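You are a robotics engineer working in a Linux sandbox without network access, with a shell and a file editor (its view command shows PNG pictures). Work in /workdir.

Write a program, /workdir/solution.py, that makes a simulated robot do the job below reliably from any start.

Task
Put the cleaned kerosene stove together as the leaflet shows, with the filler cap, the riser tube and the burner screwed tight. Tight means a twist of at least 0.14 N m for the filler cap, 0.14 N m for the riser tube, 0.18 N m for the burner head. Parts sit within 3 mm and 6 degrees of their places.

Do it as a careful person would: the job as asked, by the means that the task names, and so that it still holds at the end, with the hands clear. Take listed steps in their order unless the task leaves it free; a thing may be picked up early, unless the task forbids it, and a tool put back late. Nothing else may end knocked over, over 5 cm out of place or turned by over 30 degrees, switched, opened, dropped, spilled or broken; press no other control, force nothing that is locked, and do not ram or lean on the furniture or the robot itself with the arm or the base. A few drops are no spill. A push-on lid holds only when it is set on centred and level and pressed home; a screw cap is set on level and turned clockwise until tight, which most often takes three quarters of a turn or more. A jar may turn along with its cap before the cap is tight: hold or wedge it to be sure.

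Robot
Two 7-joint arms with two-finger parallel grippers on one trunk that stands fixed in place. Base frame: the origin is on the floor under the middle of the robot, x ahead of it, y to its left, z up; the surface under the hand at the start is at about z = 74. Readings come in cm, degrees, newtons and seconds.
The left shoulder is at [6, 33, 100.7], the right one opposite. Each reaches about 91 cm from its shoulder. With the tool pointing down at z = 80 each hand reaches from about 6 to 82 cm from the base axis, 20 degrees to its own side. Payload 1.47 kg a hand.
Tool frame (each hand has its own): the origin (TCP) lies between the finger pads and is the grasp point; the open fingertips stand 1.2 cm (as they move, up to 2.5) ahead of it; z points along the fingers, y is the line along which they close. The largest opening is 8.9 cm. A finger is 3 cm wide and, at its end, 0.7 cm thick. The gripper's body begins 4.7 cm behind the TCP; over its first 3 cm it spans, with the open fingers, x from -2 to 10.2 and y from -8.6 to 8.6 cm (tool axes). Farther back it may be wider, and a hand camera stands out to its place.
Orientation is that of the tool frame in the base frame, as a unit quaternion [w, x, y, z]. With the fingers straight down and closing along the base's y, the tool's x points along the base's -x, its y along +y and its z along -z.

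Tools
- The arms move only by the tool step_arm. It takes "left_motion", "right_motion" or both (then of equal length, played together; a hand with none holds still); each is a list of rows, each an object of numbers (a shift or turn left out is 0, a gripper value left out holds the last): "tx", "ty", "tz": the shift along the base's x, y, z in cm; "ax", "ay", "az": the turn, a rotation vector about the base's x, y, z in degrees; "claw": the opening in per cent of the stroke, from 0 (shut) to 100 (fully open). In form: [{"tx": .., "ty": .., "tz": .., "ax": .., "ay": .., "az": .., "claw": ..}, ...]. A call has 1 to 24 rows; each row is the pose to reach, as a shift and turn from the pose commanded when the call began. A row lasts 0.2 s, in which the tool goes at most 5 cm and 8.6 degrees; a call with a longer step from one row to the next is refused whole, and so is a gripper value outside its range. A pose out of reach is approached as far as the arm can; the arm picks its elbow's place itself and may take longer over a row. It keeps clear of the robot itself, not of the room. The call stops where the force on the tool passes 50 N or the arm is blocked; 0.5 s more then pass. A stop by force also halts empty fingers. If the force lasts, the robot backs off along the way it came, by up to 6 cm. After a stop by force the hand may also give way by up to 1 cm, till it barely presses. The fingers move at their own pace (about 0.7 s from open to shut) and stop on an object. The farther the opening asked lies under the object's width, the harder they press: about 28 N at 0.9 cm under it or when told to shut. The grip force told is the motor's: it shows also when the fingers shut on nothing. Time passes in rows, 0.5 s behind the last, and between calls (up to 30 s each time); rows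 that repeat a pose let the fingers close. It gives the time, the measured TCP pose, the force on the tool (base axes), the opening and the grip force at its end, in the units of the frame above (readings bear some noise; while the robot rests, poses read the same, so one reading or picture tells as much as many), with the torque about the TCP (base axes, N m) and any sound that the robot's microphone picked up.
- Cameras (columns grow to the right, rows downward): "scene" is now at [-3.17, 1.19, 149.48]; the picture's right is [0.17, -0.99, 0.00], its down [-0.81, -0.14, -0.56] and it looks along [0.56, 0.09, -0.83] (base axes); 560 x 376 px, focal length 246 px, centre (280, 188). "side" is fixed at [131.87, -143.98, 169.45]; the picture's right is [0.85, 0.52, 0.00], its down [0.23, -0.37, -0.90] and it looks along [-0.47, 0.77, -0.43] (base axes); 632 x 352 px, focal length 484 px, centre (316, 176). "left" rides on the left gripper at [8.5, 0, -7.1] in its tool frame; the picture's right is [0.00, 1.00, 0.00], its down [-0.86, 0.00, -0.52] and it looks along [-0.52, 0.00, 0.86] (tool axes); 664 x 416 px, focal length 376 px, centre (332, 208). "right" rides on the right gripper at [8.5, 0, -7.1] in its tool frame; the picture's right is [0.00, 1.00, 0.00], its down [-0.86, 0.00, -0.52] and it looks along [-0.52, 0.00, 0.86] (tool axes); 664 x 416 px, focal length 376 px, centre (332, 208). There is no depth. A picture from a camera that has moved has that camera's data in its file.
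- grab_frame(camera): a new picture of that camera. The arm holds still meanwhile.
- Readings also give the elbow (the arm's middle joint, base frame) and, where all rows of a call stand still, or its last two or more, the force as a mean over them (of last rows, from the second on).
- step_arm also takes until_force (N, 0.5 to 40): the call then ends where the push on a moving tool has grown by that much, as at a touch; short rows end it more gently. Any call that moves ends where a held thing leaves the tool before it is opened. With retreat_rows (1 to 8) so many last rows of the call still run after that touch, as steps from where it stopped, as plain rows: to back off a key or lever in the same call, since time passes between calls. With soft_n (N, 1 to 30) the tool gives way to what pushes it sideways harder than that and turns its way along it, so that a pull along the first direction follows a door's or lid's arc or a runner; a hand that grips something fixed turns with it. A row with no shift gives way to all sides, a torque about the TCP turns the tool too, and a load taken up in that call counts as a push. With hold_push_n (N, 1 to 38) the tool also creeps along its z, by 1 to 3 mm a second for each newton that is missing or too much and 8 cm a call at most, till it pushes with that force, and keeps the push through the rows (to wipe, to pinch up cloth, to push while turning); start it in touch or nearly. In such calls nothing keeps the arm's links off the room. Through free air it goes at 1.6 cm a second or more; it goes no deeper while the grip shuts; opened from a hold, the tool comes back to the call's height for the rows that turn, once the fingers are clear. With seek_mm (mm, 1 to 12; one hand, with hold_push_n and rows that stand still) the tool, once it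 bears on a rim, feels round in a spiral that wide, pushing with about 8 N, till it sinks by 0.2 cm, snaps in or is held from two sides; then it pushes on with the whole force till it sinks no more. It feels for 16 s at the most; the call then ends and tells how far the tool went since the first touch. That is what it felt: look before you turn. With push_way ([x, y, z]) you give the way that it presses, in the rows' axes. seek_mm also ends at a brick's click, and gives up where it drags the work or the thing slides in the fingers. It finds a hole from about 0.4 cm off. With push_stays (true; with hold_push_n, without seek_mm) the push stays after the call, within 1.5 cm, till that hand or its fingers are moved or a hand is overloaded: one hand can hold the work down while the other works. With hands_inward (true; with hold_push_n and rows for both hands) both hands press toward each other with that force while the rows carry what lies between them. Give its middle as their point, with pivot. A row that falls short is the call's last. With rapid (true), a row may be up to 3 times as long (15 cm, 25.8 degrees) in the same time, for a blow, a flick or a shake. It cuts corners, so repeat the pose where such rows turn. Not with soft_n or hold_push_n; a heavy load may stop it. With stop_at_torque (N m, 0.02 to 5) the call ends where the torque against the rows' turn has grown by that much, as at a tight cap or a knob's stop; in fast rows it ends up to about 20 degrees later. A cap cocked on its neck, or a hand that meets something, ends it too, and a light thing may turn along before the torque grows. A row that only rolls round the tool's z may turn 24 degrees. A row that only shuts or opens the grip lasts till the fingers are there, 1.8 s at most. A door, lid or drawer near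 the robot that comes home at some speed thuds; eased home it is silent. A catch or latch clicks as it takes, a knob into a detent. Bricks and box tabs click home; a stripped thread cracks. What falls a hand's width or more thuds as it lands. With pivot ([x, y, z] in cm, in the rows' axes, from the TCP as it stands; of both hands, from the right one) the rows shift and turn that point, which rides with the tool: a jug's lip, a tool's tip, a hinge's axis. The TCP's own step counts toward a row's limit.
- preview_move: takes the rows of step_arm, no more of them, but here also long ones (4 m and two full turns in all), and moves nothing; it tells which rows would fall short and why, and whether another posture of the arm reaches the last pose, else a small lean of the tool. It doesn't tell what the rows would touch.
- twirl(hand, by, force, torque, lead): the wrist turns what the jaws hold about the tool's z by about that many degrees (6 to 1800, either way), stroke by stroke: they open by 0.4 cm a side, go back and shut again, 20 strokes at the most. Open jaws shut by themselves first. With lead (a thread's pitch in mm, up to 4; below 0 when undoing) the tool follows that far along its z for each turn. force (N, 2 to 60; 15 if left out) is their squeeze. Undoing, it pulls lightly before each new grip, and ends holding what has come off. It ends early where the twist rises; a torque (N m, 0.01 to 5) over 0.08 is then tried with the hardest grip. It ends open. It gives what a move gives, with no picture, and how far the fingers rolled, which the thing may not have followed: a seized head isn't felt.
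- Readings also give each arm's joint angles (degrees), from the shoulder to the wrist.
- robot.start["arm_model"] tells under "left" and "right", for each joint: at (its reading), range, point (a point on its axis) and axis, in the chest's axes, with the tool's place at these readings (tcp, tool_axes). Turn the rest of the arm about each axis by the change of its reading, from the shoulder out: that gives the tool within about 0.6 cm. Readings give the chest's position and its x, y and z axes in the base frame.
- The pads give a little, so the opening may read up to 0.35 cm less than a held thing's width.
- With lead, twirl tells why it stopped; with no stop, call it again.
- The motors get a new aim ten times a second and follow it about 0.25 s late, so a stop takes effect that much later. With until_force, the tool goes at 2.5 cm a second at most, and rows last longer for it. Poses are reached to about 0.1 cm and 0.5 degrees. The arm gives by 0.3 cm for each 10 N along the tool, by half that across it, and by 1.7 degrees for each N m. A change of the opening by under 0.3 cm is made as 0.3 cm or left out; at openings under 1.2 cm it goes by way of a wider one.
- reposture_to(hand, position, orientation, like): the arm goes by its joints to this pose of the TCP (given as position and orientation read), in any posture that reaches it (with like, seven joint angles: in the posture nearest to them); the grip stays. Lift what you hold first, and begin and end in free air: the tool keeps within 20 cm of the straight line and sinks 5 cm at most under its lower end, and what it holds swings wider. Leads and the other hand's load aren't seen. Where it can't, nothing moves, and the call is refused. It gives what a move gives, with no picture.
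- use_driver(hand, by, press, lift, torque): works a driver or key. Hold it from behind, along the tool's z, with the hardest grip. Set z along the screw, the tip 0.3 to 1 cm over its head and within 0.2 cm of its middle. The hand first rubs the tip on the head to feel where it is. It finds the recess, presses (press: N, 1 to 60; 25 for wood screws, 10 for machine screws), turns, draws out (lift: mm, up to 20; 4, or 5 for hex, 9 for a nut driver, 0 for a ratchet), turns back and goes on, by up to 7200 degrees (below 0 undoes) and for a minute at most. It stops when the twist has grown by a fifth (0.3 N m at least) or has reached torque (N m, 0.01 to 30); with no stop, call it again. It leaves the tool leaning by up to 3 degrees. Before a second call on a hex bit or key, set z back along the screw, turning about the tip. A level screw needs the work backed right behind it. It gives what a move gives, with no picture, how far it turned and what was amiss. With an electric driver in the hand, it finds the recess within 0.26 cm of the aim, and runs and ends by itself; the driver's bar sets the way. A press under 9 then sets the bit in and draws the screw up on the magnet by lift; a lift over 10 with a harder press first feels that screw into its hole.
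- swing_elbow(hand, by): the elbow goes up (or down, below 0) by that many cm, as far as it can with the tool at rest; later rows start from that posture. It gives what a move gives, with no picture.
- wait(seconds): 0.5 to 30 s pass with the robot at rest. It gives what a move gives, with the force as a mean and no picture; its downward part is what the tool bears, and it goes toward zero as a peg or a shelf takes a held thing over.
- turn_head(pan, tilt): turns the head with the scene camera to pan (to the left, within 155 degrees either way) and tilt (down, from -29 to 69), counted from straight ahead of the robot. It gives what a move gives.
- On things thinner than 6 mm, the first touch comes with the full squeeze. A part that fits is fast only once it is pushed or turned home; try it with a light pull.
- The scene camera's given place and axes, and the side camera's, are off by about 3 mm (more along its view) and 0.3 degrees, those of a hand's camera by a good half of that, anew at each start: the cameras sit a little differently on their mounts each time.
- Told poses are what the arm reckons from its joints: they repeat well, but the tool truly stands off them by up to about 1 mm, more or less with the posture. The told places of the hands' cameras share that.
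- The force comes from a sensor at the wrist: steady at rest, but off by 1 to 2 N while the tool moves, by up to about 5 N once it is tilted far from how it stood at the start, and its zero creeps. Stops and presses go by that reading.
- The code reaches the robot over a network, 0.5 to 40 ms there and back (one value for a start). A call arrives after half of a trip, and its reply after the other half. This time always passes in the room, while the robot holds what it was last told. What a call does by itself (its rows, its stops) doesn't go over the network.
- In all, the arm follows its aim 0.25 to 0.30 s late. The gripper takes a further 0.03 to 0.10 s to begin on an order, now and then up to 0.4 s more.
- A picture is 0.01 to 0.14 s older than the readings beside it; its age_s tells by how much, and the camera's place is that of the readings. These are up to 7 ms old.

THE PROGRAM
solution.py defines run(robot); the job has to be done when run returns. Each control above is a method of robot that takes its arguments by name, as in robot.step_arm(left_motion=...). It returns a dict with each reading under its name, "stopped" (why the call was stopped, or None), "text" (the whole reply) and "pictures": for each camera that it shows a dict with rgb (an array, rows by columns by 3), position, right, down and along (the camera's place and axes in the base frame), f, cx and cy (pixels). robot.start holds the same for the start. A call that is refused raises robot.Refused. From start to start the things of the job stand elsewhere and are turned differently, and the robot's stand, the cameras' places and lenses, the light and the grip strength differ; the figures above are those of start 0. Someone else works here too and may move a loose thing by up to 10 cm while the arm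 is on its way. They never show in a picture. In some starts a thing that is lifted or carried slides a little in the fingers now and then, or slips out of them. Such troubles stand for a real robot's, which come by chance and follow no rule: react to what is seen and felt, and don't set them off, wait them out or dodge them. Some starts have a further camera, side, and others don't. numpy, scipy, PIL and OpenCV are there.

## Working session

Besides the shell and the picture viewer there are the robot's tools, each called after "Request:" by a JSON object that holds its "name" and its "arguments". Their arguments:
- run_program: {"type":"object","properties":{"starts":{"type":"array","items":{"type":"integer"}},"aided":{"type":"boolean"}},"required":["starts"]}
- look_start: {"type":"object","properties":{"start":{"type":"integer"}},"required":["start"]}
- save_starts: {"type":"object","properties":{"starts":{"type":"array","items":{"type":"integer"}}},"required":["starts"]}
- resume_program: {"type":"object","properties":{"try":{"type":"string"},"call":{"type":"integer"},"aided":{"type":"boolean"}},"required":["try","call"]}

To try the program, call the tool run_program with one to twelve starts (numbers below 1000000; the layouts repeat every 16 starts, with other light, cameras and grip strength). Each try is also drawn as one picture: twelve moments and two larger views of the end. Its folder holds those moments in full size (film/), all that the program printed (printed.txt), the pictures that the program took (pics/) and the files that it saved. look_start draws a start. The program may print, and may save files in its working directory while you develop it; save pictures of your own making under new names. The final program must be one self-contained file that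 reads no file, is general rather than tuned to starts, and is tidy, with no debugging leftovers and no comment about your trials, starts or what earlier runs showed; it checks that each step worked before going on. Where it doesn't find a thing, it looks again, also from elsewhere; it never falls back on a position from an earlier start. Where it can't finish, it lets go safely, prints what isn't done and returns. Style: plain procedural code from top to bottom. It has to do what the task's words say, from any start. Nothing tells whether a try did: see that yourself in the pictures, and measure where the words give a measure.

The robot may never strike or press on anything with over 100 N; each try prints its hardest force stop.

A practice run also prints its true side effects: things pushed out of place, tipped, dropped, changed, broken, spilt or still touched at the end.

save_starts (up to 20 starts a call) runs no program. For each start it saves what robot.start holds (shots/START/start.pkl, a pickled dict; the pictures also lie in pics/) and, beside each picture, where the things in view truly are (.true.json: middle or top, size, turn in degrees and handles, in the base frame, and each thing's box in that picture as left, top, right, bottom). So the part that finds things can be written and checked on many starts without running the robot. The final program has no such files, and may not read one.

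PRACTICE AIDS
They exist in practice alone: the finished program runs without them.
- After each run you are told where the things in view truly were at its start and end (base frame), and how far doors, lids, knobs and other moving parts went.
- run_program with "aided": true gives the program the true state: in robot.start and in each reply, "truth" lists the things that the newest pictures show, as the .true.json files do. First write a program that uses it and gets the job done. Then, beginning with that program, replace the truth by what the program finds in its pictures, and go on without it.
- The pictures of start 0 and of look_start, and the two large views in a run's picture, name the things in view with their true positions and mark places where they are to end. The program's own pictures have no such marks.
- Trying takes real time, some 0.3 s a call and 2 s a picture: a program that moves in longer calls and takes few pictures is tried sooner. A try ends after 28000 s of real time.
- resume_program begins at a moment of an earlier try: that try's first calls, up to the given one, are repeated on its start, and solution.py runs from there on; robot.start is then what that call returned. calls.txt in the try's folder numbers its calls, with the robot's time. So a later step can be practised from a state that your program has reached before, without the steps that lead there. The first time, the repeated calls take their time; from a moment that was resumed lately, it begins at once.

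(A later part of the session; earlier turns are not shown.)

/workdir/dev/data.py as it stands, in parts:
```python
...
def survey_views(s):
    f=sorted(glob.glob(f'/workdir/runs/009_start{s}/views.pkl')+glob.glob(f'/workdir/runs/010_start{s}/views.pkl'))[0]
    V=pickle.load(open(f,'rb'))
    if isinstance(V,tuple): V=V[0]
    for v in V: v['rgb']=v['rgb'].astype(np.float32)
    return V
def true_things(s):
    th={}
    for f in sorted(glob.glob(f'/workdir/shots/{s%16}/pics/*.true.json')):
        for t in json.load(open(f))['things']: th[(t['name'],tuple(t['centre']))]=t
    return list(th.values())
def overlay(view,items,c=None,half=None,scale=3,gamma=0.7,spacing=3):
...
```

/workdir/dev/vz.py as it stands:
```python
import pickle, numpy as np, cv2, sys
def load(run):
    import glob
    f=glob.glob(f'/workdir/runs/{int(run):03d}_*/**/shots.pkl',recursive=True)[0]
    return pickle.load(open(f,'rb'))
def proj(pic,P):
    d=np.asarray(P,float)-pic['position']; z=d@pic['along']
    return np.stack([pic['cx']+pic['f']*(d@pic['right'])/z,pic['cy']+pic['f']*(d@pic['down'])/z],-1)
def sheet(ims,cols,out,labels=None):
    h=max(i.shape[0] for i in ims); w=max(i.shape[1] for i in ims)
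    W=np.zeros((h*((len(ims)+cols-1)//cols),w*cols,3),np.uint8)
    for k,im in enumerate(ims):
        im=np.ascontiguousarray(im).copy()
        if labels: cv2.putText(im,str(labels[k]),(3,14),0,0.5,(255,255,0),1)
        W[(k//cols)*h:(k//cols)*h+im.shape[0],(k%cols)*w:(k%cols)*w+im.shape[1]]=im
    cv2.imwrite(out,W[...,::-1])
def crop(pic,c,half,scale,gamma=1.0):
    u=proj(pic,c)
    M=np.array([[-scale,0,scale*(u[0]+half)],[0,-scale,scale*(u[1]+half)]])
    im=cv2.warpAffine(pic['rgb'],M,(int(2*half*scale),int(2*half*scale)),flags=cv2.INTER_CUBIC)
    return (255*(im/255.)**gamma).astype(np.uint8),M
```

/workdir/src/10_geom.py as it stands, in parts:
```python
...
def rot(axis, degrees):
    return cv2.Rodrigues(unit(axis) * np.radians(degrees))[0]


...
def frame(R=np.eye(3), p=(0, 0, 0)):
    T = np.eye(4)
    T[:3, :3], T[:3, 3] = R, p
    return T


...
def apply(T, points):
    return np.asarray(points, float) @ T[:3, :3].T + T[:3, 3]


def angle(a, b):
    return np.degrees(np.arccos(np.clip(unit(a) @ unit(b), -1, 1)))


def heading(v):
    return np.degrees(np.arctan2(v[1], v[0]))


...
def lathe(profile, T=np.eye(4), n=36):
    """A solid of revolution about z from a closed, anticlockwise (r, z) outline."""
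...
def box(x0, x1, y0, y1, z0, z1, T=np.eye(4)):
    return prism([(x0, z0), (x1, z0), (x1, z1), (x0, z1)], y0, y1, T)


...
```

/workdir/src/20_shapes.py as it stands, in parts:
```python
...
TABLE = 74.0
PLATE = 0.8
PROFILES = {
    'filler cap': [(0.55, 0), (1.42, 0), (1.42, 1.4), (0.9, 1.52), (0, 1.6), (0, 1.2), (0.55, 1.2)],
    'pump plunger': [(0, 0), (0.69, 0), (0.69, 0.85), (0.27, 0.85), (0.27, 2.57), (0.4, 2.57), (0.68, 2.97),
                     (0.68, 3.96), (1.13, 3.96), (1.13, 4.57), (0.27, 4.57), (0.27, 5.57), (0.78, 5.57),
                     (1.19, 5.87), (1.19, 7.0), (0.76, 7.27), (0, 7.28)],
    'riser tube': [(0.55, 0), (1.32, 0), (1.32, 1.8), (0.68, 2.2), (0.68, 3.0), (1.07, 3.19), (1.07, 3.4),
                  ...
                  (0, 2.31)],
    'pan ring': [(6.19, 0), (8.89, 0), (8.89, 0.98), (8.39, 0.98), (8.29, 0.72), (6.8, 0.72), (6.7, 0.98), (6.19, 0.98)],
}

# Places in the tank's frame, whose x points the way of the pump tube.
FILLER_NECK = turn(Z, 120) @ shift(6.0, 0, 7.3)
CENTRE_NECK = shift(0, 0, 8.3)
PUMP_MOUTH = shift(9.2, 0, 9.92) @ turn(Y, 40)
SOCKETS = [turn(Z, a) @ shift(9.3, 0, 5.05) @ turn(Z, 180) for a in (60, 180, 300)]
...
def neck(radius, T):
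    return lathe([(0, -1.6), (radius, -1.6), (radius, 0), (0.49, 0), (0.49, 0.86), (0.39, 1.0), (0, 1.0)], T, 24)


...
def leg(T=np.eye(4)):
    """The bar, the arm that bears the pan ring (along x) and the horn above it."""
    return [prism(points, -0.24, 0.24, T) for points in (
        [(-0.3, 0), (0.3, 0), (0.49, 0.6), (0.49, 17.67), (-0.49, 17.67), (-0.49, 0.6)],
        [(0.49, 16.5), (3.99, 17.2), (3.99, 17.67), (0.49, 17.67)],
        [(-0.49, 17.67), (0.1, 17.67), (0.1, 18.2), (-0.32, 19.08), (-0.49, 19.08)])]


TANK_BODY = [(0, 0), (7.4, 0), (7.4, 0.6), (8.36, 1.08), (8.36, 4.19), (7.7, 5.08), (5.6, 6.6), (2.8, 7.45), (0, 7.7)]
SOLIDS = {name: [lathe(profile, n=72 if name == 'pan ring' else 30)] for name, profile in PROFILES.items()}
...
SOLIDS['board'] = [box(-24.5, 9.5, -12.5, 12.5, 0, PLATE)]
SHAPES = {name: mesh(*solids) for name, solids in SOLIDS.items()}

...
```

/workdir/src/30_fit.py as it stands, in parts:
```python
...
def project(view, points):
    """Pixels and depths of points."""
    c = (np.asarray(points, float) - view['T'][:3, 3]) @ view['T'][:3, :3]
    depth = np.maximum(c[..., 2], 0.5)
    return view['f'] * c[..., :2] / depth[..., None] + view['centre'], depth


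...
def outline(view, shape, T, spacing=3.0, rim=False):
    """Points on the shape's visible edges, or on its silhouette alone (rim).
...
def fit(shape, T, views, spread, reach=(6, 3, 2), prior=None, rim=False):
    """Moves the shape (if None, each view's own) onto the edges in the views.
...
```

View /workdir/tmp/a.png

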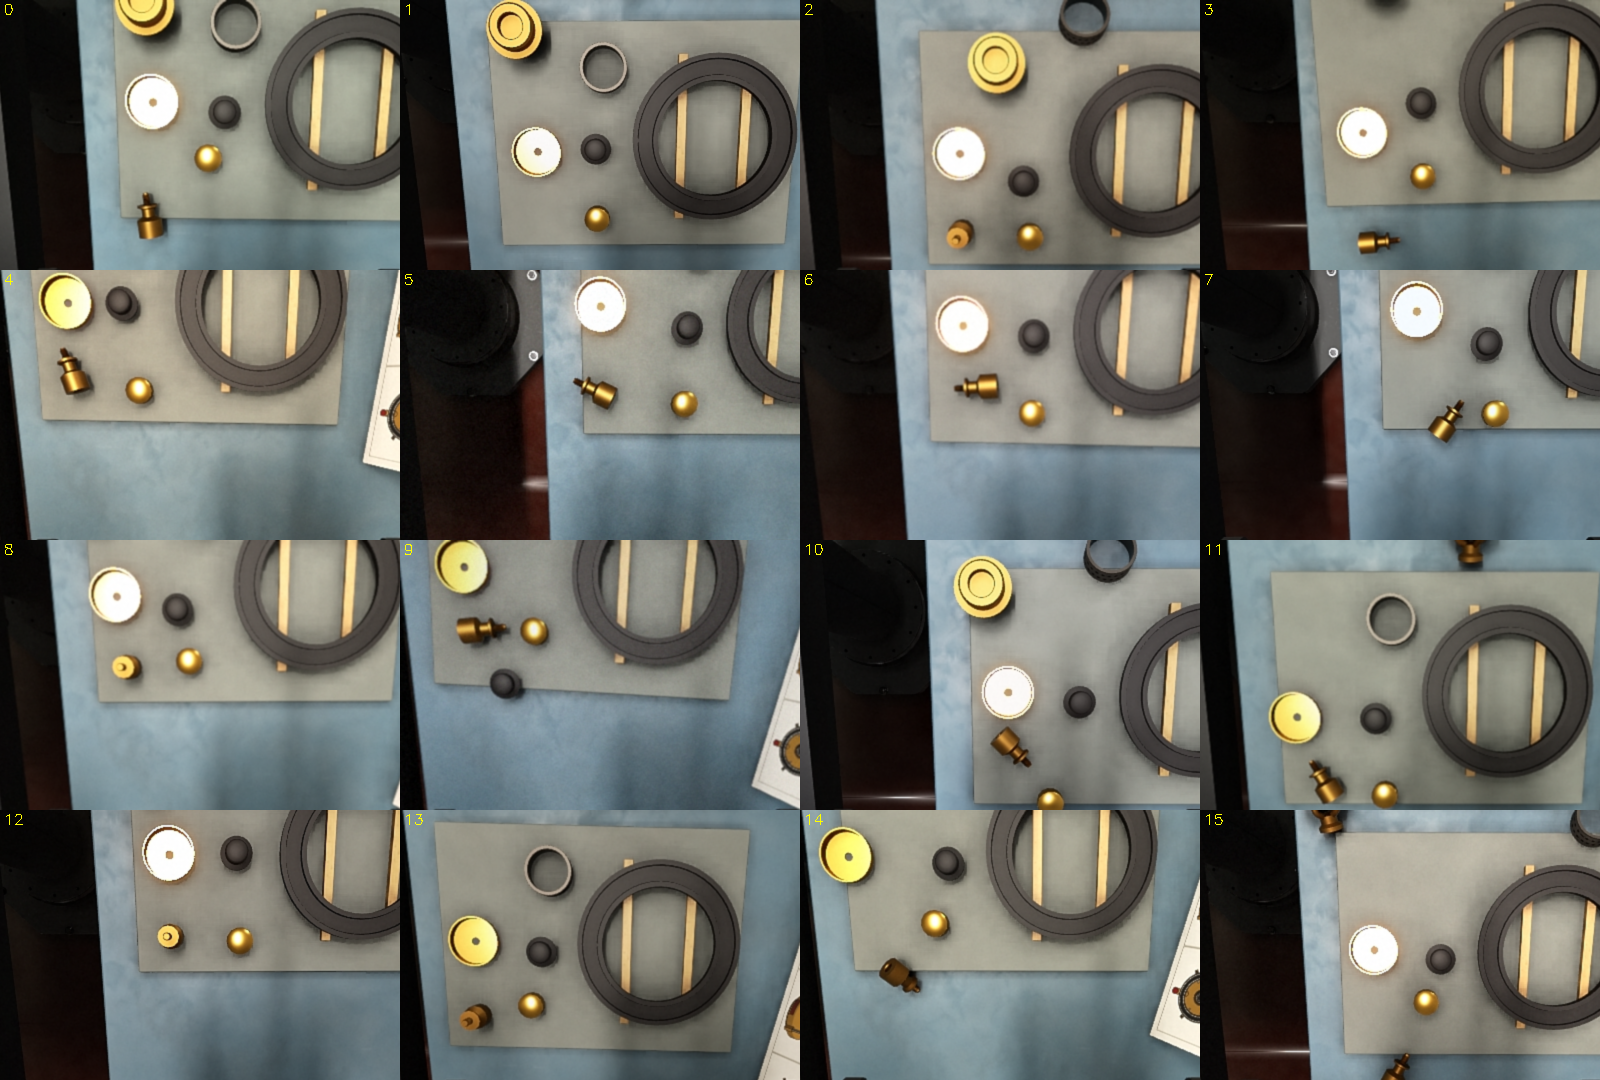

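```bash
cd /workdir && cat > src/35_search.py <<'E'
# ------------------------------------------------------------ searching for things

TONES = {'pan ring': 'dark', 'flame cap': 'dark', 'flame ring': None, 'leg': None, 'rack': None, 'pump plunger': None}
TEMPLATES = {}


def middle(name):
    V = SHAPES[name]['V']
    return (V.min(0) + V.max(0)) / 2


def rests(name):
    """The rotations in which a thing can rest on a flat top, but for its heading."""
    if name in PROFILES and name != 'pan ring':
        half = np.array(PROFILES[name], float)
        hull = cv2.convexHull(np.float32(np.r_[half, half * [-1, 1]]))[:, 0]
        sides = np.roll(hull, -1, 0) - hull
        tilts = {round(abs(heading(side))) for side in sides if np.linalg.norm(side) > 1.2}
        return [rot(Y, tilt) for tilt in sorted(tilts)]
    return [rot(X, 90), rot(X, -90)] if name == 'leg' else [np.eye(3)]


def template(name, R):
    """For the thing turned by R and seen from above: 40 points on its silhouette and 24 on any of its edges.

    Each comes with its outward normal, about the thing's middle and in its own axes.
    """
    eye = frame(R.T @ rot(X, 180), middle(name) + R.T @ Z * 40)
    view = {'T': eye, 'f': 800, 'centre': np.array([500, 500]), 'rgb': np.empty((1000, 1000, 0)), 'hiders': []}
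    points = []
    for rim, count in ((True, 40), (False, 24)):
        own, pixels, normal, _ = outline(view, SHAPES[name], np.eye(4), rim=rim)
        order = np.argsort(np.arctan2(*(pixels - 500).T))
        pick = order[np.arange(count) * len(order) // count]
        points.append(np.stack([own[pick] - middle(name), normal[pick] @ eye[:3, :2].T]))
    return np.concatenate(points, 1).astype(np.float32)


def brass(rgb):
    warm = (rgb[..., 0] - rgb[..., 2]) / (rgb[..., 0] + rgb[..., 2] + 10)
    return np.clip(np.maximum((warm - 0.12) / 0.15, (rgb.min(-1) - 215) / 20), 0, 1)


def silhouettes(view, shapes):
    mask = np.zeros(view['rgb'].shape[:2], np.uint8)
    for shape, T in shapes:
        for corners in project(view, apply(T, shape['V']))[0][shape['F']]:
            cv2.fillConvexPoly(mask, np.int32(np.clip(corners, -9999, 9999)), 1)
    return mask


def cues(view, blur):
    """For each pixel: the direction of its edge (two numbers), brass, darkness and whether it is in plain view."""
    if ('cues', blur) not in view:
        light = np.log(view['rgb'] + 12)
        gx, gy = (cv2.Sobel(light, -1, k, 1 - k, scale=1 / 8) for k in (1, 0))
        xx, yy, xy = (gx * gx).sum(2), (gy * gy).sum(2), (gx * gy).sum(2)
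        edges = np.dstack([xx - yy, 2 * xy]) / (xx + yy + 0.004)[..., None]
        maps = np.dstack([edges, brass(view['rgb']), -2.5 * light.mean(2)])
        maps = cv2.GaussianBlur(maps, (0, 0), blur) * np.float32([1 + blur / 3, 1 + blur / 3, 1, 1])
        plain = cv2.erode(1 - silhouettes(view, view['hiders'][:2]), np.ones((7, 7)), borderValue=0)
        view['cues', blur] = np.dstack([maps, plain]).reshape(-1, 5)
    return view['cues', blur]


def likeness(name, views, centres, rotations, blur, step=1):
    """How well the views show the thing at each of many poses of its middle; about 1 at best."""
    total, seen = 0, 0
    for view in views:
        eye = view['T'][:3, 3] - centres
        range_ = np.linalg.norm(eye, axis=1)
        R = rotations
        if name in PROFILES:
            if name not in TEMPLATES:
                TEMPLATES[name] = np.array([template(name, rot(Y, -a)) for a in range(0, 181, 10)])
            axis = R[:, :, 2]
            side = np.cross(axis, eye) + 1e-6
            side /= np.linalg.norm(side, axis=1)[:, None]
            R = np.stack([np.cross(side, axis), side, axis], 2)
            kind = np.round(np.degrees(np.arccos(np.clip((axis * eye).sum(1) / range_, -1, 1))) / 10)
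        else:
            if name not in TEMPLATES:
                TEMPLATES[name] = np.array([template(name, rest) for rest in rests(name)])
            kind = np.argmax(R[:, 2] @ np.array([rest[2] for rest in rests(name)]).T, 1)
        own = TEMPLATES[name][:, :, ::step][kind.astype(int)]
        points, normals = (own @ np.float32(R.transpose(0, 2, 1) @ view['T'][:3, :3])[:, None]).transpose(1, 3, 0, 2)
        points = points - np.float32(eye @ view['T'][:3, :3]).T[:, :, None]
        slope = points[:2] / np.maximum(points[2], 0.5)
        n = normals[:2] - slope * normals[2]
        n /= np.sqrt(n[0] ** 2 + n[1] ** 2 + 1e-9)
        u = slope * np.float32(view['f']) + np.float32(view['centre'] + 0.5)[:, None, None]
        h, w = view['rgb'].shape[:2]
        on, within, beyond = (cues(view, blur).take(
            np.clip(v[1], 0, h - 1).astype(int) * w + np.clip(v[0], 0, w - 1).astype(int), 0)
            for v in (u, (u - (1 + blur) * n)[..., :40 // step], (u + (1 + blur) * n)[..., :40 // step]))
        score = (on[..., 0] * (n[0] ** 2 - n[1] ** 2) + on[..., 1] * 2 * n[0] * n[1]) * on[..., 4]
        tone = {'brass': 2, 'dark': 3, None: None}[TONES.get(name, 'brass')]
        if tone:
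            contrast = np.clip(within[..., tone] - beyond[..., tone], -1, 1) * on[:, :40 // step, 4]
            score = np.c_[score, contrast]
        total, seen = total + score.mean(1), seen + on[..., 4].mean(1)
    return total / (np.maximum(seen, min(len(views), 1.5)) + 0.2)


def search(name, views, spots, count=10):
    """The likeliest poses of a thing that rests near one of the spots (x, y), the best first, with their likeness."""
    size = np.ptp(SHAPES[name]['V'], axis=0).max()
    found = []
    for rest in rests(name):
        height = TABLE + PLATE / 2 * (name not in ('tank', 'rack')) - ((SHAPES[name]['V'] - middle(name)) @ rest[2]).min()
        centres = np.c_[spots, np.full(len(spots), height)]
        round_ = name in PROFILES and abs(rest[2, 2]) > 0.99
        for yaw in np.arange(0, 360, 360 if round_ else 30 if size < 10 else 8):
            R = rot(Z, yaw) @ rest
            score = likeness(name, views, centres, np.broadcast_to(R, (len(spots), 3, 3)), 3, 4)
            found += [(score[i], centres[i], R) for i in np.argsort(-score)[:40]]
    seeds = []
    for score, centre, R in sorted(found, key=lambda f: -f[0]):
        if len(seeds) < count and all(np.linalg.norm(centre - c) > 1.5 or angle(R[:, 2], S[:, 2]) > 50 for c, S in seeds):
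            seeds.append((centre, R))
    return sorted((anneal(name, views, *seed, size) for seed in seeds), key=lambda f: -f[1])


def anneal(name, views, centre, R, size):
    """Climbs to the likeliest pose near the given one by trying ever smaller changes."""
    chance = np.random.default_rng(0)
    lean = 0.0 if name in ('tank', 'rack') else 1.0
    for width, blur in ((1, 3), (0.7, 2), (0.5, 2), (0.5, 1), (0.35, 1), (0.25, 1), (0.15, 1)):
        change = chance.normal(0, width, (200, 6)) * [0.5, 0.5, 0.3 * lean, lean / size, lean / size, 1.2 / size]
        change[0] = 0
        centres, rotations = centre + change[:, :3], Rotation.from_rotvec(change[:, 3:]).as_matrix() @ R
        score = likeness(name, views, centres, rotations, blur)
        centre, R = centres[score.argmax()], rotations[score.argmax()]
    return frame(R, centre - R @ middle(name)), score.max()
E
cat > dev/t_search.py <<'E'
exec(open('/workdir/dev/data.py').read())
names=sys.argv[1].split(','); starts=eval(sys.argv[2])
for n in names: print(n,[round(angle(r[:,2],Z)) for r in rests(n)])
spots=np.mgrid[20:76:0.8,-52:56:0.8].reshape(2,-1).T
for s in starts:
    V=survey_views(s); tr=true_things(s)
    for n in names:
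        t=[t for t in tr if n in t['name']][0]
        t0=time.time()
        left=n in('pump plunger','rack')
        res=search(n,V[4:] if left else V[:4],spots[spots[:,1]>15] if left else spots[spots[:,1]<12])
        err=[np.linalg.norm(apply(T,middle(n))-t['centre']) for T,_ in res]
        wrong=[(round(sc,2),apply(T,middle(n)).round(0)[:2].tolist()) for (T,sc),e in zip(res,err) if e>1.5][:1]
        print(s,n,'%.2f err %.2f tilt %.0f/%.0f'%(res[0][1],err[0],angle(res[0][0][:3,2],Z),t['tilt']),wrong,'%.1fs'%(time.time()-t0), 'BAD' if err[0]>1 else '')
E
python3 dev/t_search.py "filler cap,riser tube,spirit cup,burner head,flame ring,flame cap,pan ring,pump plunger" "[11,14]"
```

```text
filler cap [0, 90]
riser tube [0, 90, 99, 122]
spirit cup [0, 180]
burner head [0, 67, 117, 180]
flame ring [0, 90, 180]
flame cap [0]
pan ring [0]
pump plunger [0, 84, 88]
11 filler cap 0.96 err 0.15 tilt 9/0 [(np.float32(0.53), [35.0, -23.0])] 1.1s 
11 riser tube 0.84 err 7.14 tilt 26/90 [(np.float32(0.84), [36.0, -31.0])] 1.5s BAD
11 spirit cup 0.86 err 0.48 tilt 3/0 [(np.float32(0.5), [37.0, -13.0])] 0.3s 
11 burner head 0.80 err 25.71 tilt 12/64 [(np.float32(0.8), [27.0, -22.0])] 1.2s BAD
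11 flame ring 0.92 err 0.33 tilt 167/0 [(np.float32(0.88), [27.0, -23.0])] 0.7s 
11 flame cap 0.94 err 0.21 tilt 15/0 [(np.float32(0.83), [36.0, -31.0])] 0.3s 
11 pan ring 0.81 err 0.28 tilt 3/0 [(np.float32(0.44), [36.0, 11.0])] 0.4s 
11 pump plunger 0.76 err 0.07 tilt 89/89 [(np.float32(0.36), [36.0, 16.0])] 1.2s 
14 filler cap 0.98 err 0.20 tilt 9/0 [(np.float32(0.54), [64.0, -31.0])] 1.0s 
14 riser tube 0.86 err 7.74 tilt 15/126 [(np.float32(0.86), [34.0, -22.0])] 1.4s BAD
14 spirit cup 0.93 err 0.07 tilt 2/0 [(np.float32(0.66), [33.0, -3.0])] 0.3s 
14 burner head 0.91 err 0.17 tilt 1/0 [(np.float32(0.87), [25.0, -15.0])] 1.1s 
14 flame ring 0.95 err 0.51 tilt 168/14 [(np.float32(0.94), [25.0, -15.0])] 0.7s 
14 flame cap 0.95 err 0.21 tilt 10/0 [(np.float32(0.92), [34.0, -22.0])] 0.3s 
14 pan ring 0.78 err 0.76 tilt 6/0 [(np.float32(0.41), [36.0, 14.0])] 0.3s 
14 pump plunger 0.92 err 22.19 tilt 12/0 [(np.float32(0.92), [40.0, 17.0])] 1.1s BAD
```

```bash
cd /workdir && python3 - <<'E'
import re
s=open('src/20_shapes.py').read()
s=s.replace("""(6.8, 0.72), (6.7, 0.98), (6.19, 0.98)],
}""","""(6.8, 0.72), (6.7, 0.98), (6.19, 0.98)],
    'tank body': [(0, 0), (7.4, 0), (7.4, 0.6), (8.36, 1.08), (8.36, 4.19), (7.7, 5.08), (5.6, 6.6), (2.8, 7.45), (0, 7.7)],
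}""")
a=s.index("TANK_BODY = "); b=s.index("SHAPES = ")
s=s[:a]+'''SOLIDS = {name: [lathe(profile, n=30 if np.max(profile) < 8 else 66)] for name, profile in PROFILES.items()}
SOLIDS['tank fittings'] = [neck(1.31, CENTRE_NECK), neck(1.21, FILLER_NECK), *map(socket, SOCKETS),
                           lathe([(0, -5), (1.07, -5), (1.07, 0), (0.8, 0), (0.8, -4), (0, -4)], PUMP_MOUTH, 24)]
SOLIDS['tank'] = SOLIDS['tank body'] + SOLIDS['tank fittings']
SOLIDS['leg'] = leg()
SOLIDS['rack blocks'] = [box(-1.59, 1.59, -7.48, 7.48, PLATE, 3.8), box(7.2, 10.8, -12.8, -9.2, PLATE, 3.8)]
SOLIDS['rack'] = SOLIDS['rack blocks'] + [box(-4.95, 12.95, -14.95, 8.95, 0, PLATE)]
SOLIDS['board'] = [box(-17, 17, -12.5, 12.5, 0, PLATE)]
'''+s[b:]
open('src/20_shapes.py','w').write(s)
s=open('src/35_search.py').read()
s=s.replace("""TONES = {'pan ring': 'dark', 'flame cap': 'dark', 'flame ring': None, 'leg': None, 'rack': None, 'pump plunger': None}
""","""BRASS, DARK, RED, GREY, PLAIN = 2, 3, 4, 5, 6
TONES = {'pan ring': DARK, 'flame cap': DARK, 'flame ring': None, 'leg': None, 'pump plunger': RED, 'board': GREY}
LEVEL = ('tank body', 'tank fittings', 'rack blocks', 'board')
""")
s=s.replace("if name in PROFILES and name != 'pan ring':","if name in PROFILES and name not in LEVEL:")
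s=s.replace("np.linalg.norm(side) > 1.2}","np.linalg.norm(side) > 1.1}")
s=s.replace("""        maps = np.dstack([edges, brass(view['rgb']), -2.5 * light.mean(2)])
        maps = cv2.GaussianBlur(maps, (0, 0), blur) * np.float32([1 + blur / 3, 1 + blur / 3, 1, 1])
""","""        red = np.clip(3 * (light[..., 0] + light[..., 2] - 2 * light[..., 1]) - 1, 0, 1)
        maps = np.dstack([edges * (1 + blur / 3), brass(view['rgb']), -2.5 * light.mean(2), red, 1 - blue(view['rgb'])])
        maps = cv2.GaussianBlur(maps, (0, 0), blur)
""")
s=s.replace("reshape(-1, 5)","reshape(-1, 7)").replace("on[..., 4]","on[..., PLAIN]").replace("on[:, :40 // step, 4]","on[:, :40 // step, PLAIN]")
s=s.replace("""        tone = {'brass': 2, 'dark': 3, None: None}[TONES.get(name, 'brass')]
        if tone:
""","""        tone = TONES.get(name, BRASS)
        if tone in (DARK, None):
            total = total - 0.5 * within[..., BRASS].mean(1)
        if tone:
""")
s=s.replace("score = np.c_[score, contrast]","score = np.c_[score, contrast * (3 if tone == RED else 1)]")
s=s.replace("(name not in ('tank', 'rack'))","(name not in LEVEL)").replace("0.0 if name in ('tank', 'rack') else 1.0","0.0 if name in LEVEL else 1.0")
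s=s.replace("def silhouettes(","""def blue(rgb):
    return np.clip(((rgb[..., 2] - rgb[..., 0]) / (rgb[..., 0] + rgb[..., 2] + 10) - 0.04) / 0.08, 0, 1)


def silhouettes(""")
s=s.replace('"""For each pixel: the direction of its edge (two numbers), brass, darkness and whether it is in plain view."""','"""For each pixel: the direction of its edge (two numbers), its four tones and whether it is in plain view."""')
s+='''

def refine(name, T, views, reach=(4, 2.5, 2)):
    """Fits a thing's pose from a close guess."""
    lean = 0.15 if name in ('tank', 'rack', 'board') else 6
    spread = [0.6, 0.6, 0.04 if lean < 1 else 0.4, lean, lean, 0.01 if name in PROFILES else 5]
    return fit(SHAPES[name], T, views, spread, reach)


def candidates(name, views, spots):
    """Fitted poses of a thing that rests near one of the spots, the best first, each with its merit."""
    guesses = search({'tank': 'tank body', 'rack': 'rack blocks'}.get(name, name), views, spots)
    if name == 'tank':
        rotations = np.array([rot(Z, yaw) for yaw in range(0, 360, 2)])
        centres = guesses[0][0][:3, 3] + rotations @ middle('tank fittings')
        score = likeness('tank fittings', views, centres, rotations, 2)
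        peaks = np.nonzero(score == ndimage.maximum_filter1d(score, 15, mode='wrap'))[0]
        guesses = [anneal('tank fittings', views, centres[i], rotations[i], 18) for i in sorted(peaks, key=lambda i: -score[i])[:3]]
    found = []
    for T, score in guesses:
        if score > 0.6 * guesses[0][1] and len(found) < 5:
            T, support = refine(name, T, views)
            found.append((T, (score + support) / 2))
    return sorted(found, key=lambda f: -f[1])
'''
open('src/35_search.py','w').write(s)
E
cat > dev/t_search.py <<'E'
exec(open('/workdir/dev/data.py').read())
names=sys.argv[1].split(','); starts=eval(sys.argv[2])
spots=np.mgrid[20:76:0.8,-52:56:0.8].reshape(2,-1).T
out={}
for s in starts:
    V=survey_views(s); tr=true_things(s)
    for n in names:
        t=[t for t in tr if n in t['name']][0]
        t0=time.time()
        left=n in('pump plunger','rack')
        if n=='tank': res=candidates(n,V,spots)
        else: res=candidates(n,V[4:] if left else V[:4],spots[spots[:,1]>15] if left else spots[spots[:,1]<12])
        if n=='tank':
            err=[np.linalg.norm(T[:2,3]-(np.array(t['centre'][:2])-0.85*np.array([np.sin(np.radians(t['yaw'])),-np.cos(np.radians(t['yaw']))])))+abs((heading(T[:3,0])-t['yaw']+90+180)%360-180)/5 for T,_ in res]
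        else: err=[np.linalg.norm((apply(T,middle(n))-t['centre'])[:2 if n in('rack','board') else 3]) for T,_ in res]
        good=[(sc,e,angle(T[:3,2],Z)) for (T,sc),e in zip(res,err) if e<1.2][:1] or [(0,9,0)]
        wrong=[(sc,apply(T,middle(n))) for (T,sc),e in zip(res,err) if e>=1.2][:1] or [(0,np.zeros(3))]
        what=min(tr,key=lambda t:np.linalg.norm(np.array(t['centre'][:2])-wrong[0][1][:2]))['name'].replace(' ','')[:7]
        out.setdefault(n,[]).append('%d:%.2f e%.2f t%.0f/%.0f'%(s,*good[0],t['tilt'])+(' [%.2f %s]'%(wrong[0][0],what) if wrong[0][0]>good[0][0]-0.15 else '')+(' BAD' if wrong[0][0]>good[0][0] else ''))
for n in out: print(n,' | '.join(out[n]))
E
export OMP_NUM_THREADS=1; time (python3 dev/t_search.py "filler cap,riser tube,spirit cup,burner head,tank" "range(16)" > tmp/o1 & python3 dev/t_search.py "flame ring,flame cap,pan ring,pump plunger,rack,board" "range(16)" > tmp/o2; wait); cat tmp/o1 tmp/o2
```

```text
filler cap 0:0.89 e0.11 t3/0 | 1:0.87 e0.04 t1/0 | 2:0.64 e0.08 t11/0 | 3:0.78 e0.09 t3/0 | 4:0.74 e0.35 t3/0 | 5:0.70 e0.11 t3/0 | 6:0.81 e0.26 t5/0 | 7:0.78 e0.26 t11/0 | 8:0.76 e0.15 t6/0 | 9:0.70 e0.06 t16/0 | 10:0.80 e0.09 t2/0 | 11:0.79 e0.11 t3/0 | 12:0.75 e0.27 t6/0 | 13:0.78 e0.13 t3/0 | 14:0.89 e0.12 t3/0 | 15:0.80 e0.09 t2/0
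riser tube 0:0.00 e9.00 t0/90 [0.64 fillerc] BAD | 1:0.00 e9.00 t0/97 [0.62 fillerc] BAD | 2:0.58 e0.76 t2/0 [0.55 fillerc] | 3:0.60 e0.15 t92/90 [0.65 fillerc] BAD | 4:0.44 e0.31 t118/93 [0.63 fillerc] BAD | 5:0.58 e0.11 t94/93 [0.60 fillerc] BAD | 6:0.68 e0.18 t92/93 [0.69 fillerc] BAD | 7:0.61 e0.19 t94/93 [0.63 fillerc] BAD | 8:0.67 e0.07 t1/0 [0.59 fillerc] | 9:0.00 e9.00 t0/90 [0.62 fillerc] BAD | 10:0.00 e9.00 t0/93 [0.62 fillerc] BAD | 11:0.57 e0.10 t92/90 [0.57 fillerc] BAD | 12:0.66 e0.26 t0/0 [0.65 fillerc] | 13:0.75 e0.09 t0/0 [0.63 fillerc] | 14:0.00 e9.00 t0/126 [0.65 fillerc] BAD | 15:0.00 e9.00 t0/93 [0.66 fillerc] BAD
spirit cup 0:0.65 e0.12 t9/0 [0.54 burnerh] | 1:0.66 e0.05 t4/0 [0.58 panring] | 2:0.58 e0.30 t5/0 [0.47 panring] | 3:0.62 e0.36 t176/0 [0.55 burnerh] | 4:0.62 e0.47 t7/0 [0.57 burnerh] | 5:0.60 e0.23 t168/0 | 6:0.62 e0.10 t11/0 [0.48 panring] | 7:0.62 e0.31 t167/0 [0.49 burnerh] | 8:0.62 e0.15 t8/0 [0.56 burnerh] | 9:0.62 e0.33 t8/0 [0.51 burnerh] | 10:0.67 e0.45 t158/0 [0.58 burnerh] | 11:0.65 e0.45 t5/0 | 12:0.64 e0.33 t165/0 [0.52 burnerh] | 13:0.67 e0.06 t4/0 [0.62 burnerh] | 14:0.71 e0.10 t5/0 [0.57 burnerh] | 15:0.65 e0.08 t5/0 [0.53 panring]
burner head 0:0.77 e0.08 t1/0 | 1:0.77 e0.05 t1/0 | 2:0.63 e0.17 t1/0 [0.51 spiritc] | 3:0.75 e0.36 t2/0 | 4:0.72 e0.27 t0/0 | 5:0.72 e0.62 t2/0 | 6:0.76 e0.23 t1/0 | 7:0.73 e0.48 t1/0 | 8:0.65 e0.28 t2/0 [0.56 spiritc] | 9:0.00 e9.00 t0/0 [0.53 spiritc] BAD | 10:0.72 e0.21 t1/0 [0.60 burnerh] | 11:0.00 e9.00 t0/64 [0.55 spiritc] BAD | 12:0.74 e0.52 t1/0 | 13:0.68 e0.13 t180/180 [0.57 spiritc] | 14:0.80 e0.10 t0/0 | 15:0.00 e9.00 t0/66 [0.56 spiritc] BAD
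tank 0:0.55 e0.85 t0/0 [0.41 stoveta] | 1:0.44 e0.97 t0/0 [0.34 stoveta] | 2:0.44 e1.03 t0/0 | 3:0.47 e0.92 t0/0 [0.35 stoveta] | 4:0.39 e0.93 t0/0 [0.28 stoveta] | 5:0.39 e0.95 t0/0 [0.29 stoveta] | 6:0.41 e1.04 t0/0 [0.32 stoveta] | 7:0.43 e1.18 t0/0 [0.32 stoveta] | 8:0.48 e1.02 t0/0 [0.36 stoveta] | 9:0.51 e1.04 t0/0 | 10:0.40 e1.08 t0/0 [0.36 stoveta] | 11:0.53 e1.05 t0/0 [0.42 stoveta] | 12:0.44 e1.05 t0/0 [0.33 stoveta] | 13:0.44 e0.98 t0/0 [0.32 stoveta] | 14:0.49 e0.83 t0/0 [0.36 stoveta] | 15:0.45 e0.84 t0/0 [0.33 stoveta]
flame ring 0:0.72 e0.15 t179/0 | 1:0.67 e0.54 t176/0 | 2:0.65 e0.22 t169/15 | 3:0.68 e0.09 t8/14 | 4:0.66 e0.54 t170/0 | 5:0.65 e0.97 t9/0 [0.52 burnerp] | 6:0.69 e0.19 t20/15 | 7:0.68 e0.86 t170/0 [0.54 burnerp] | 8:0.68 e0.64 t176/0 | 9:0.63 e0.52 t12/0 [0.48 burnerp] | 10:0.72 e0.33 t9/14 | 11:0.65 e1.08 t9/0 | 12:0.65 e0.18 t169/13 | 13:0.63 e0.12 t7/0 | 14:0.77 e0.14 t166/14 | 15:0.69 e0.72 t15/14
flame cap 0:0.78 e0.15 t9/0 | 1:0.76 e0.07 t1/0 | 2:0.61 e0.31 t171/0 | 3:0.69 e0.16 t9/0 | 4:0.63 e0.33 t9/0 | 5:0.61 e0.18 t166/0 | 6:0.77 e0.17 t8/0 | 7:0.67 e0.14 t3/0 | 8:0.68 e0.51 t175/0 | 9:0.67 e0.31 t164/0 | 10:0.71 e0.14 t6/0 | 11:0.70 e0.37 t170/0 | 12:0.66 e0.33 t4/0 | 13:0.70 e0.24 t169/0 | 14:0.79 e0.09 t8/0 | 15:0.72 e0.11 t11/0
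pan ring 0:0.78 e0.07 t180/0 | 1:0.76 e0.06 t180/0 | 2:0.57 e0.49 t179/0 | 3:0.63 e0.17 t178/0 | 4:0.58 e0.21 t179/0 | 5:0.66 e0.20 t180/0 | 6:0.72 e0.10 t179/0 | 7:0.70 e0.22 t179/0 | 8:0.65 e0.07 t179/0 | 9:0.59 e0.41 t177/0 | 10:0.64 e0.19 t179/0 | 11:0.67 e0.12 t180/0 | 12:0.63 e0.34 t178/0 | 13:0.64 e0.08 t1/0 | 14:0.72 e0.08 t1/0 | 15:0.68 e0.26 t178/0
pump plunger 0:0.00 e9.00 t0/0 [0.88 pumpplu] BAD | 1:0.73 e1.10 t22/0 | 2:0.76 e0.72 t15/0 | 3:0.93 e0.60 t11/0 | 4:0.00 e9.00 t0/0 [0.85 pumpplu] BAD | 5:0.74 e0.26 t2/0 [0.90 pumpplu] BAD | 6:0.72 e1.16 t18/0 | 7:0.80 e1.19 t24/0 | 8:0.78 e0.22 t1/0 [0.98 pumpplu] BAD | 9:0.67 e0.09 t95/94 [0.60 pumpplu] | 10:0.00 e9.00 t0/0 [0.98 pumpplu] BAD | 11:0.71 e0.09 t89/89 | 12:0.00 e9.00 t0/0 [1.05 pumpplu] BAD | 13:0.87 e0.68 t14/0 | 14:0.79 e1.01 t17/0 | 15:0.92 e1.11 t23/0
rack 0:0.48 e0.13 t0/0 | 1:0.41 e0.05 t0/0 [0.31 legrack] | 2:0.41 e0.08 t0/0 [0.28 stovele] | 3:0.47 e0.11 t0/0 | 4:0.43 e0.28 t0/0 | 5:0.40 e0.31 t0/0 [0.25 stovele] | 6:0.42 e0.32 t0/0 | 7:0.38 e0.17 t0/0 [0.23 stovele] | 8:0.42 e0.12 t0/0 | 9:0.47 e0.14 t0/0 | 10:0.39 e0.19 t0/0 [0.26 stovele] | 11:0.51 e0.19 t0/0 | 12:0.41 e0.08 t0/0 [0.26 stovele] | 13:0.47 e0.09 t0/0 | 14:0.46 e0.27 t0/0 | 15:0.41 e0.07 t0/0 [0.26 stovele]
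board 0:0.51 e0.06 t0/0 [0.39 flameca] | 1:0.59 e0.08 t0/0 [0.45 flameca] | 2:0.40 e0.09 t0/0 [0.34 flameca] | 3:0.45 e0.14 t0/0 [0.35 burnerp] | 4:0.42 e0.18 t0/0 [0.37 burnerp] | 5:0.46 e0.04 t0/0 [0.41 flameca] | 6:0.44 e0.06 t0/0 [0.36 flameca] | 7:0.55 e0.14 t0/0 [0.43 flameca] | 8:0.44 e0.03 t0/0 [0.44 burnerp] | 9:0.45 e0.04 t0/0 [0.37 stovele] | 10:0.47 e0.13 t0/0 [0.37 flameca] | 11:0.46 e0.08 t0/0 [0.32 flameca] | 12:0.51 e0.15 t0/0 [0.47 flameca] | 13:0.54 e0.06 t0/0 [0.42 flameca] | 14:0.44 e0.11 t0/0 [0.40 stovele] | 15:0.50 e0.05 t0/0 [0.44 flameca]
real	2m21.039s
user	4m15.426s
sys	0m1.320s
```

```bash
cd /workdir && cat > dev/t_show.py <<'E'
exec(open('/workdir/dev/data.py').read())
cases=eval(sys.argv[1]); ims=[];lab=[]
for s,n in cases:
    V=survey_views(s); t=[t for t in true_things(s) if n in t['name']][0]
    spots=np.mgrid[-3:3.1:0.8,-3:3.1:0.8].reshape(2,-1).T+t['centre'][:2]
    V=V[4:] if n in('pump plunger','rack') else V[:4]
    T,m=candidates(n,V,spots)[0]
    print(s,n,round(m,2),apply(T,middle(n))-t['centre'],round(angle(T[:3,2],Z)),t['tilt'])
    for v in V:
        ims.append(overlay(v,[(SHAPES[n],T)],c=project(v,apply(T,middle(n)))[0],half=40,scale=2.4)); lab.append(f'{s} {n}')
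sheet(ims,8,'tmp/a.png',lab)
E
python3 dev/t_show.py "[(11,'flame ring'),(5,'flame ring'),(10,'spirit cup'),(0,'riser tube'),(14,'riser tube'),(0,'pump plunger'),(15,'burner head'),(9,'burner head'),(4,'riser tube'),(2,'flame cap')]"
```

```text
11 flame ring 0.66 [-0.14 -0.12 -1.21] 10 0
5 flame ring 0.65 [ 0.03 -0.05 -0.63] 11 0
10 spirit cup 0.67 [-0.14 -0.2  -0.39] 156 0
0 riser tube 0.68 [-0.01  0.03 -0.03] 90 90
14 riser tube 0.71 [ 0.03  0.1  -0.05] 126 126
0 pump plunger 0.75 [-0.03 -0.09  0.11] 1 0
15 burner head 0.57 [ 0.1  -0.02  0.28] 66 66
9 burner head 0.65 [-0.16  0.25 -0.45] 2 0
4 riser tube 0.52 [ 0.06 -0.08 -0.24] 92 93
2 flame cap 0.61 [-0.08 -0.03 -0.34] 173 0
```

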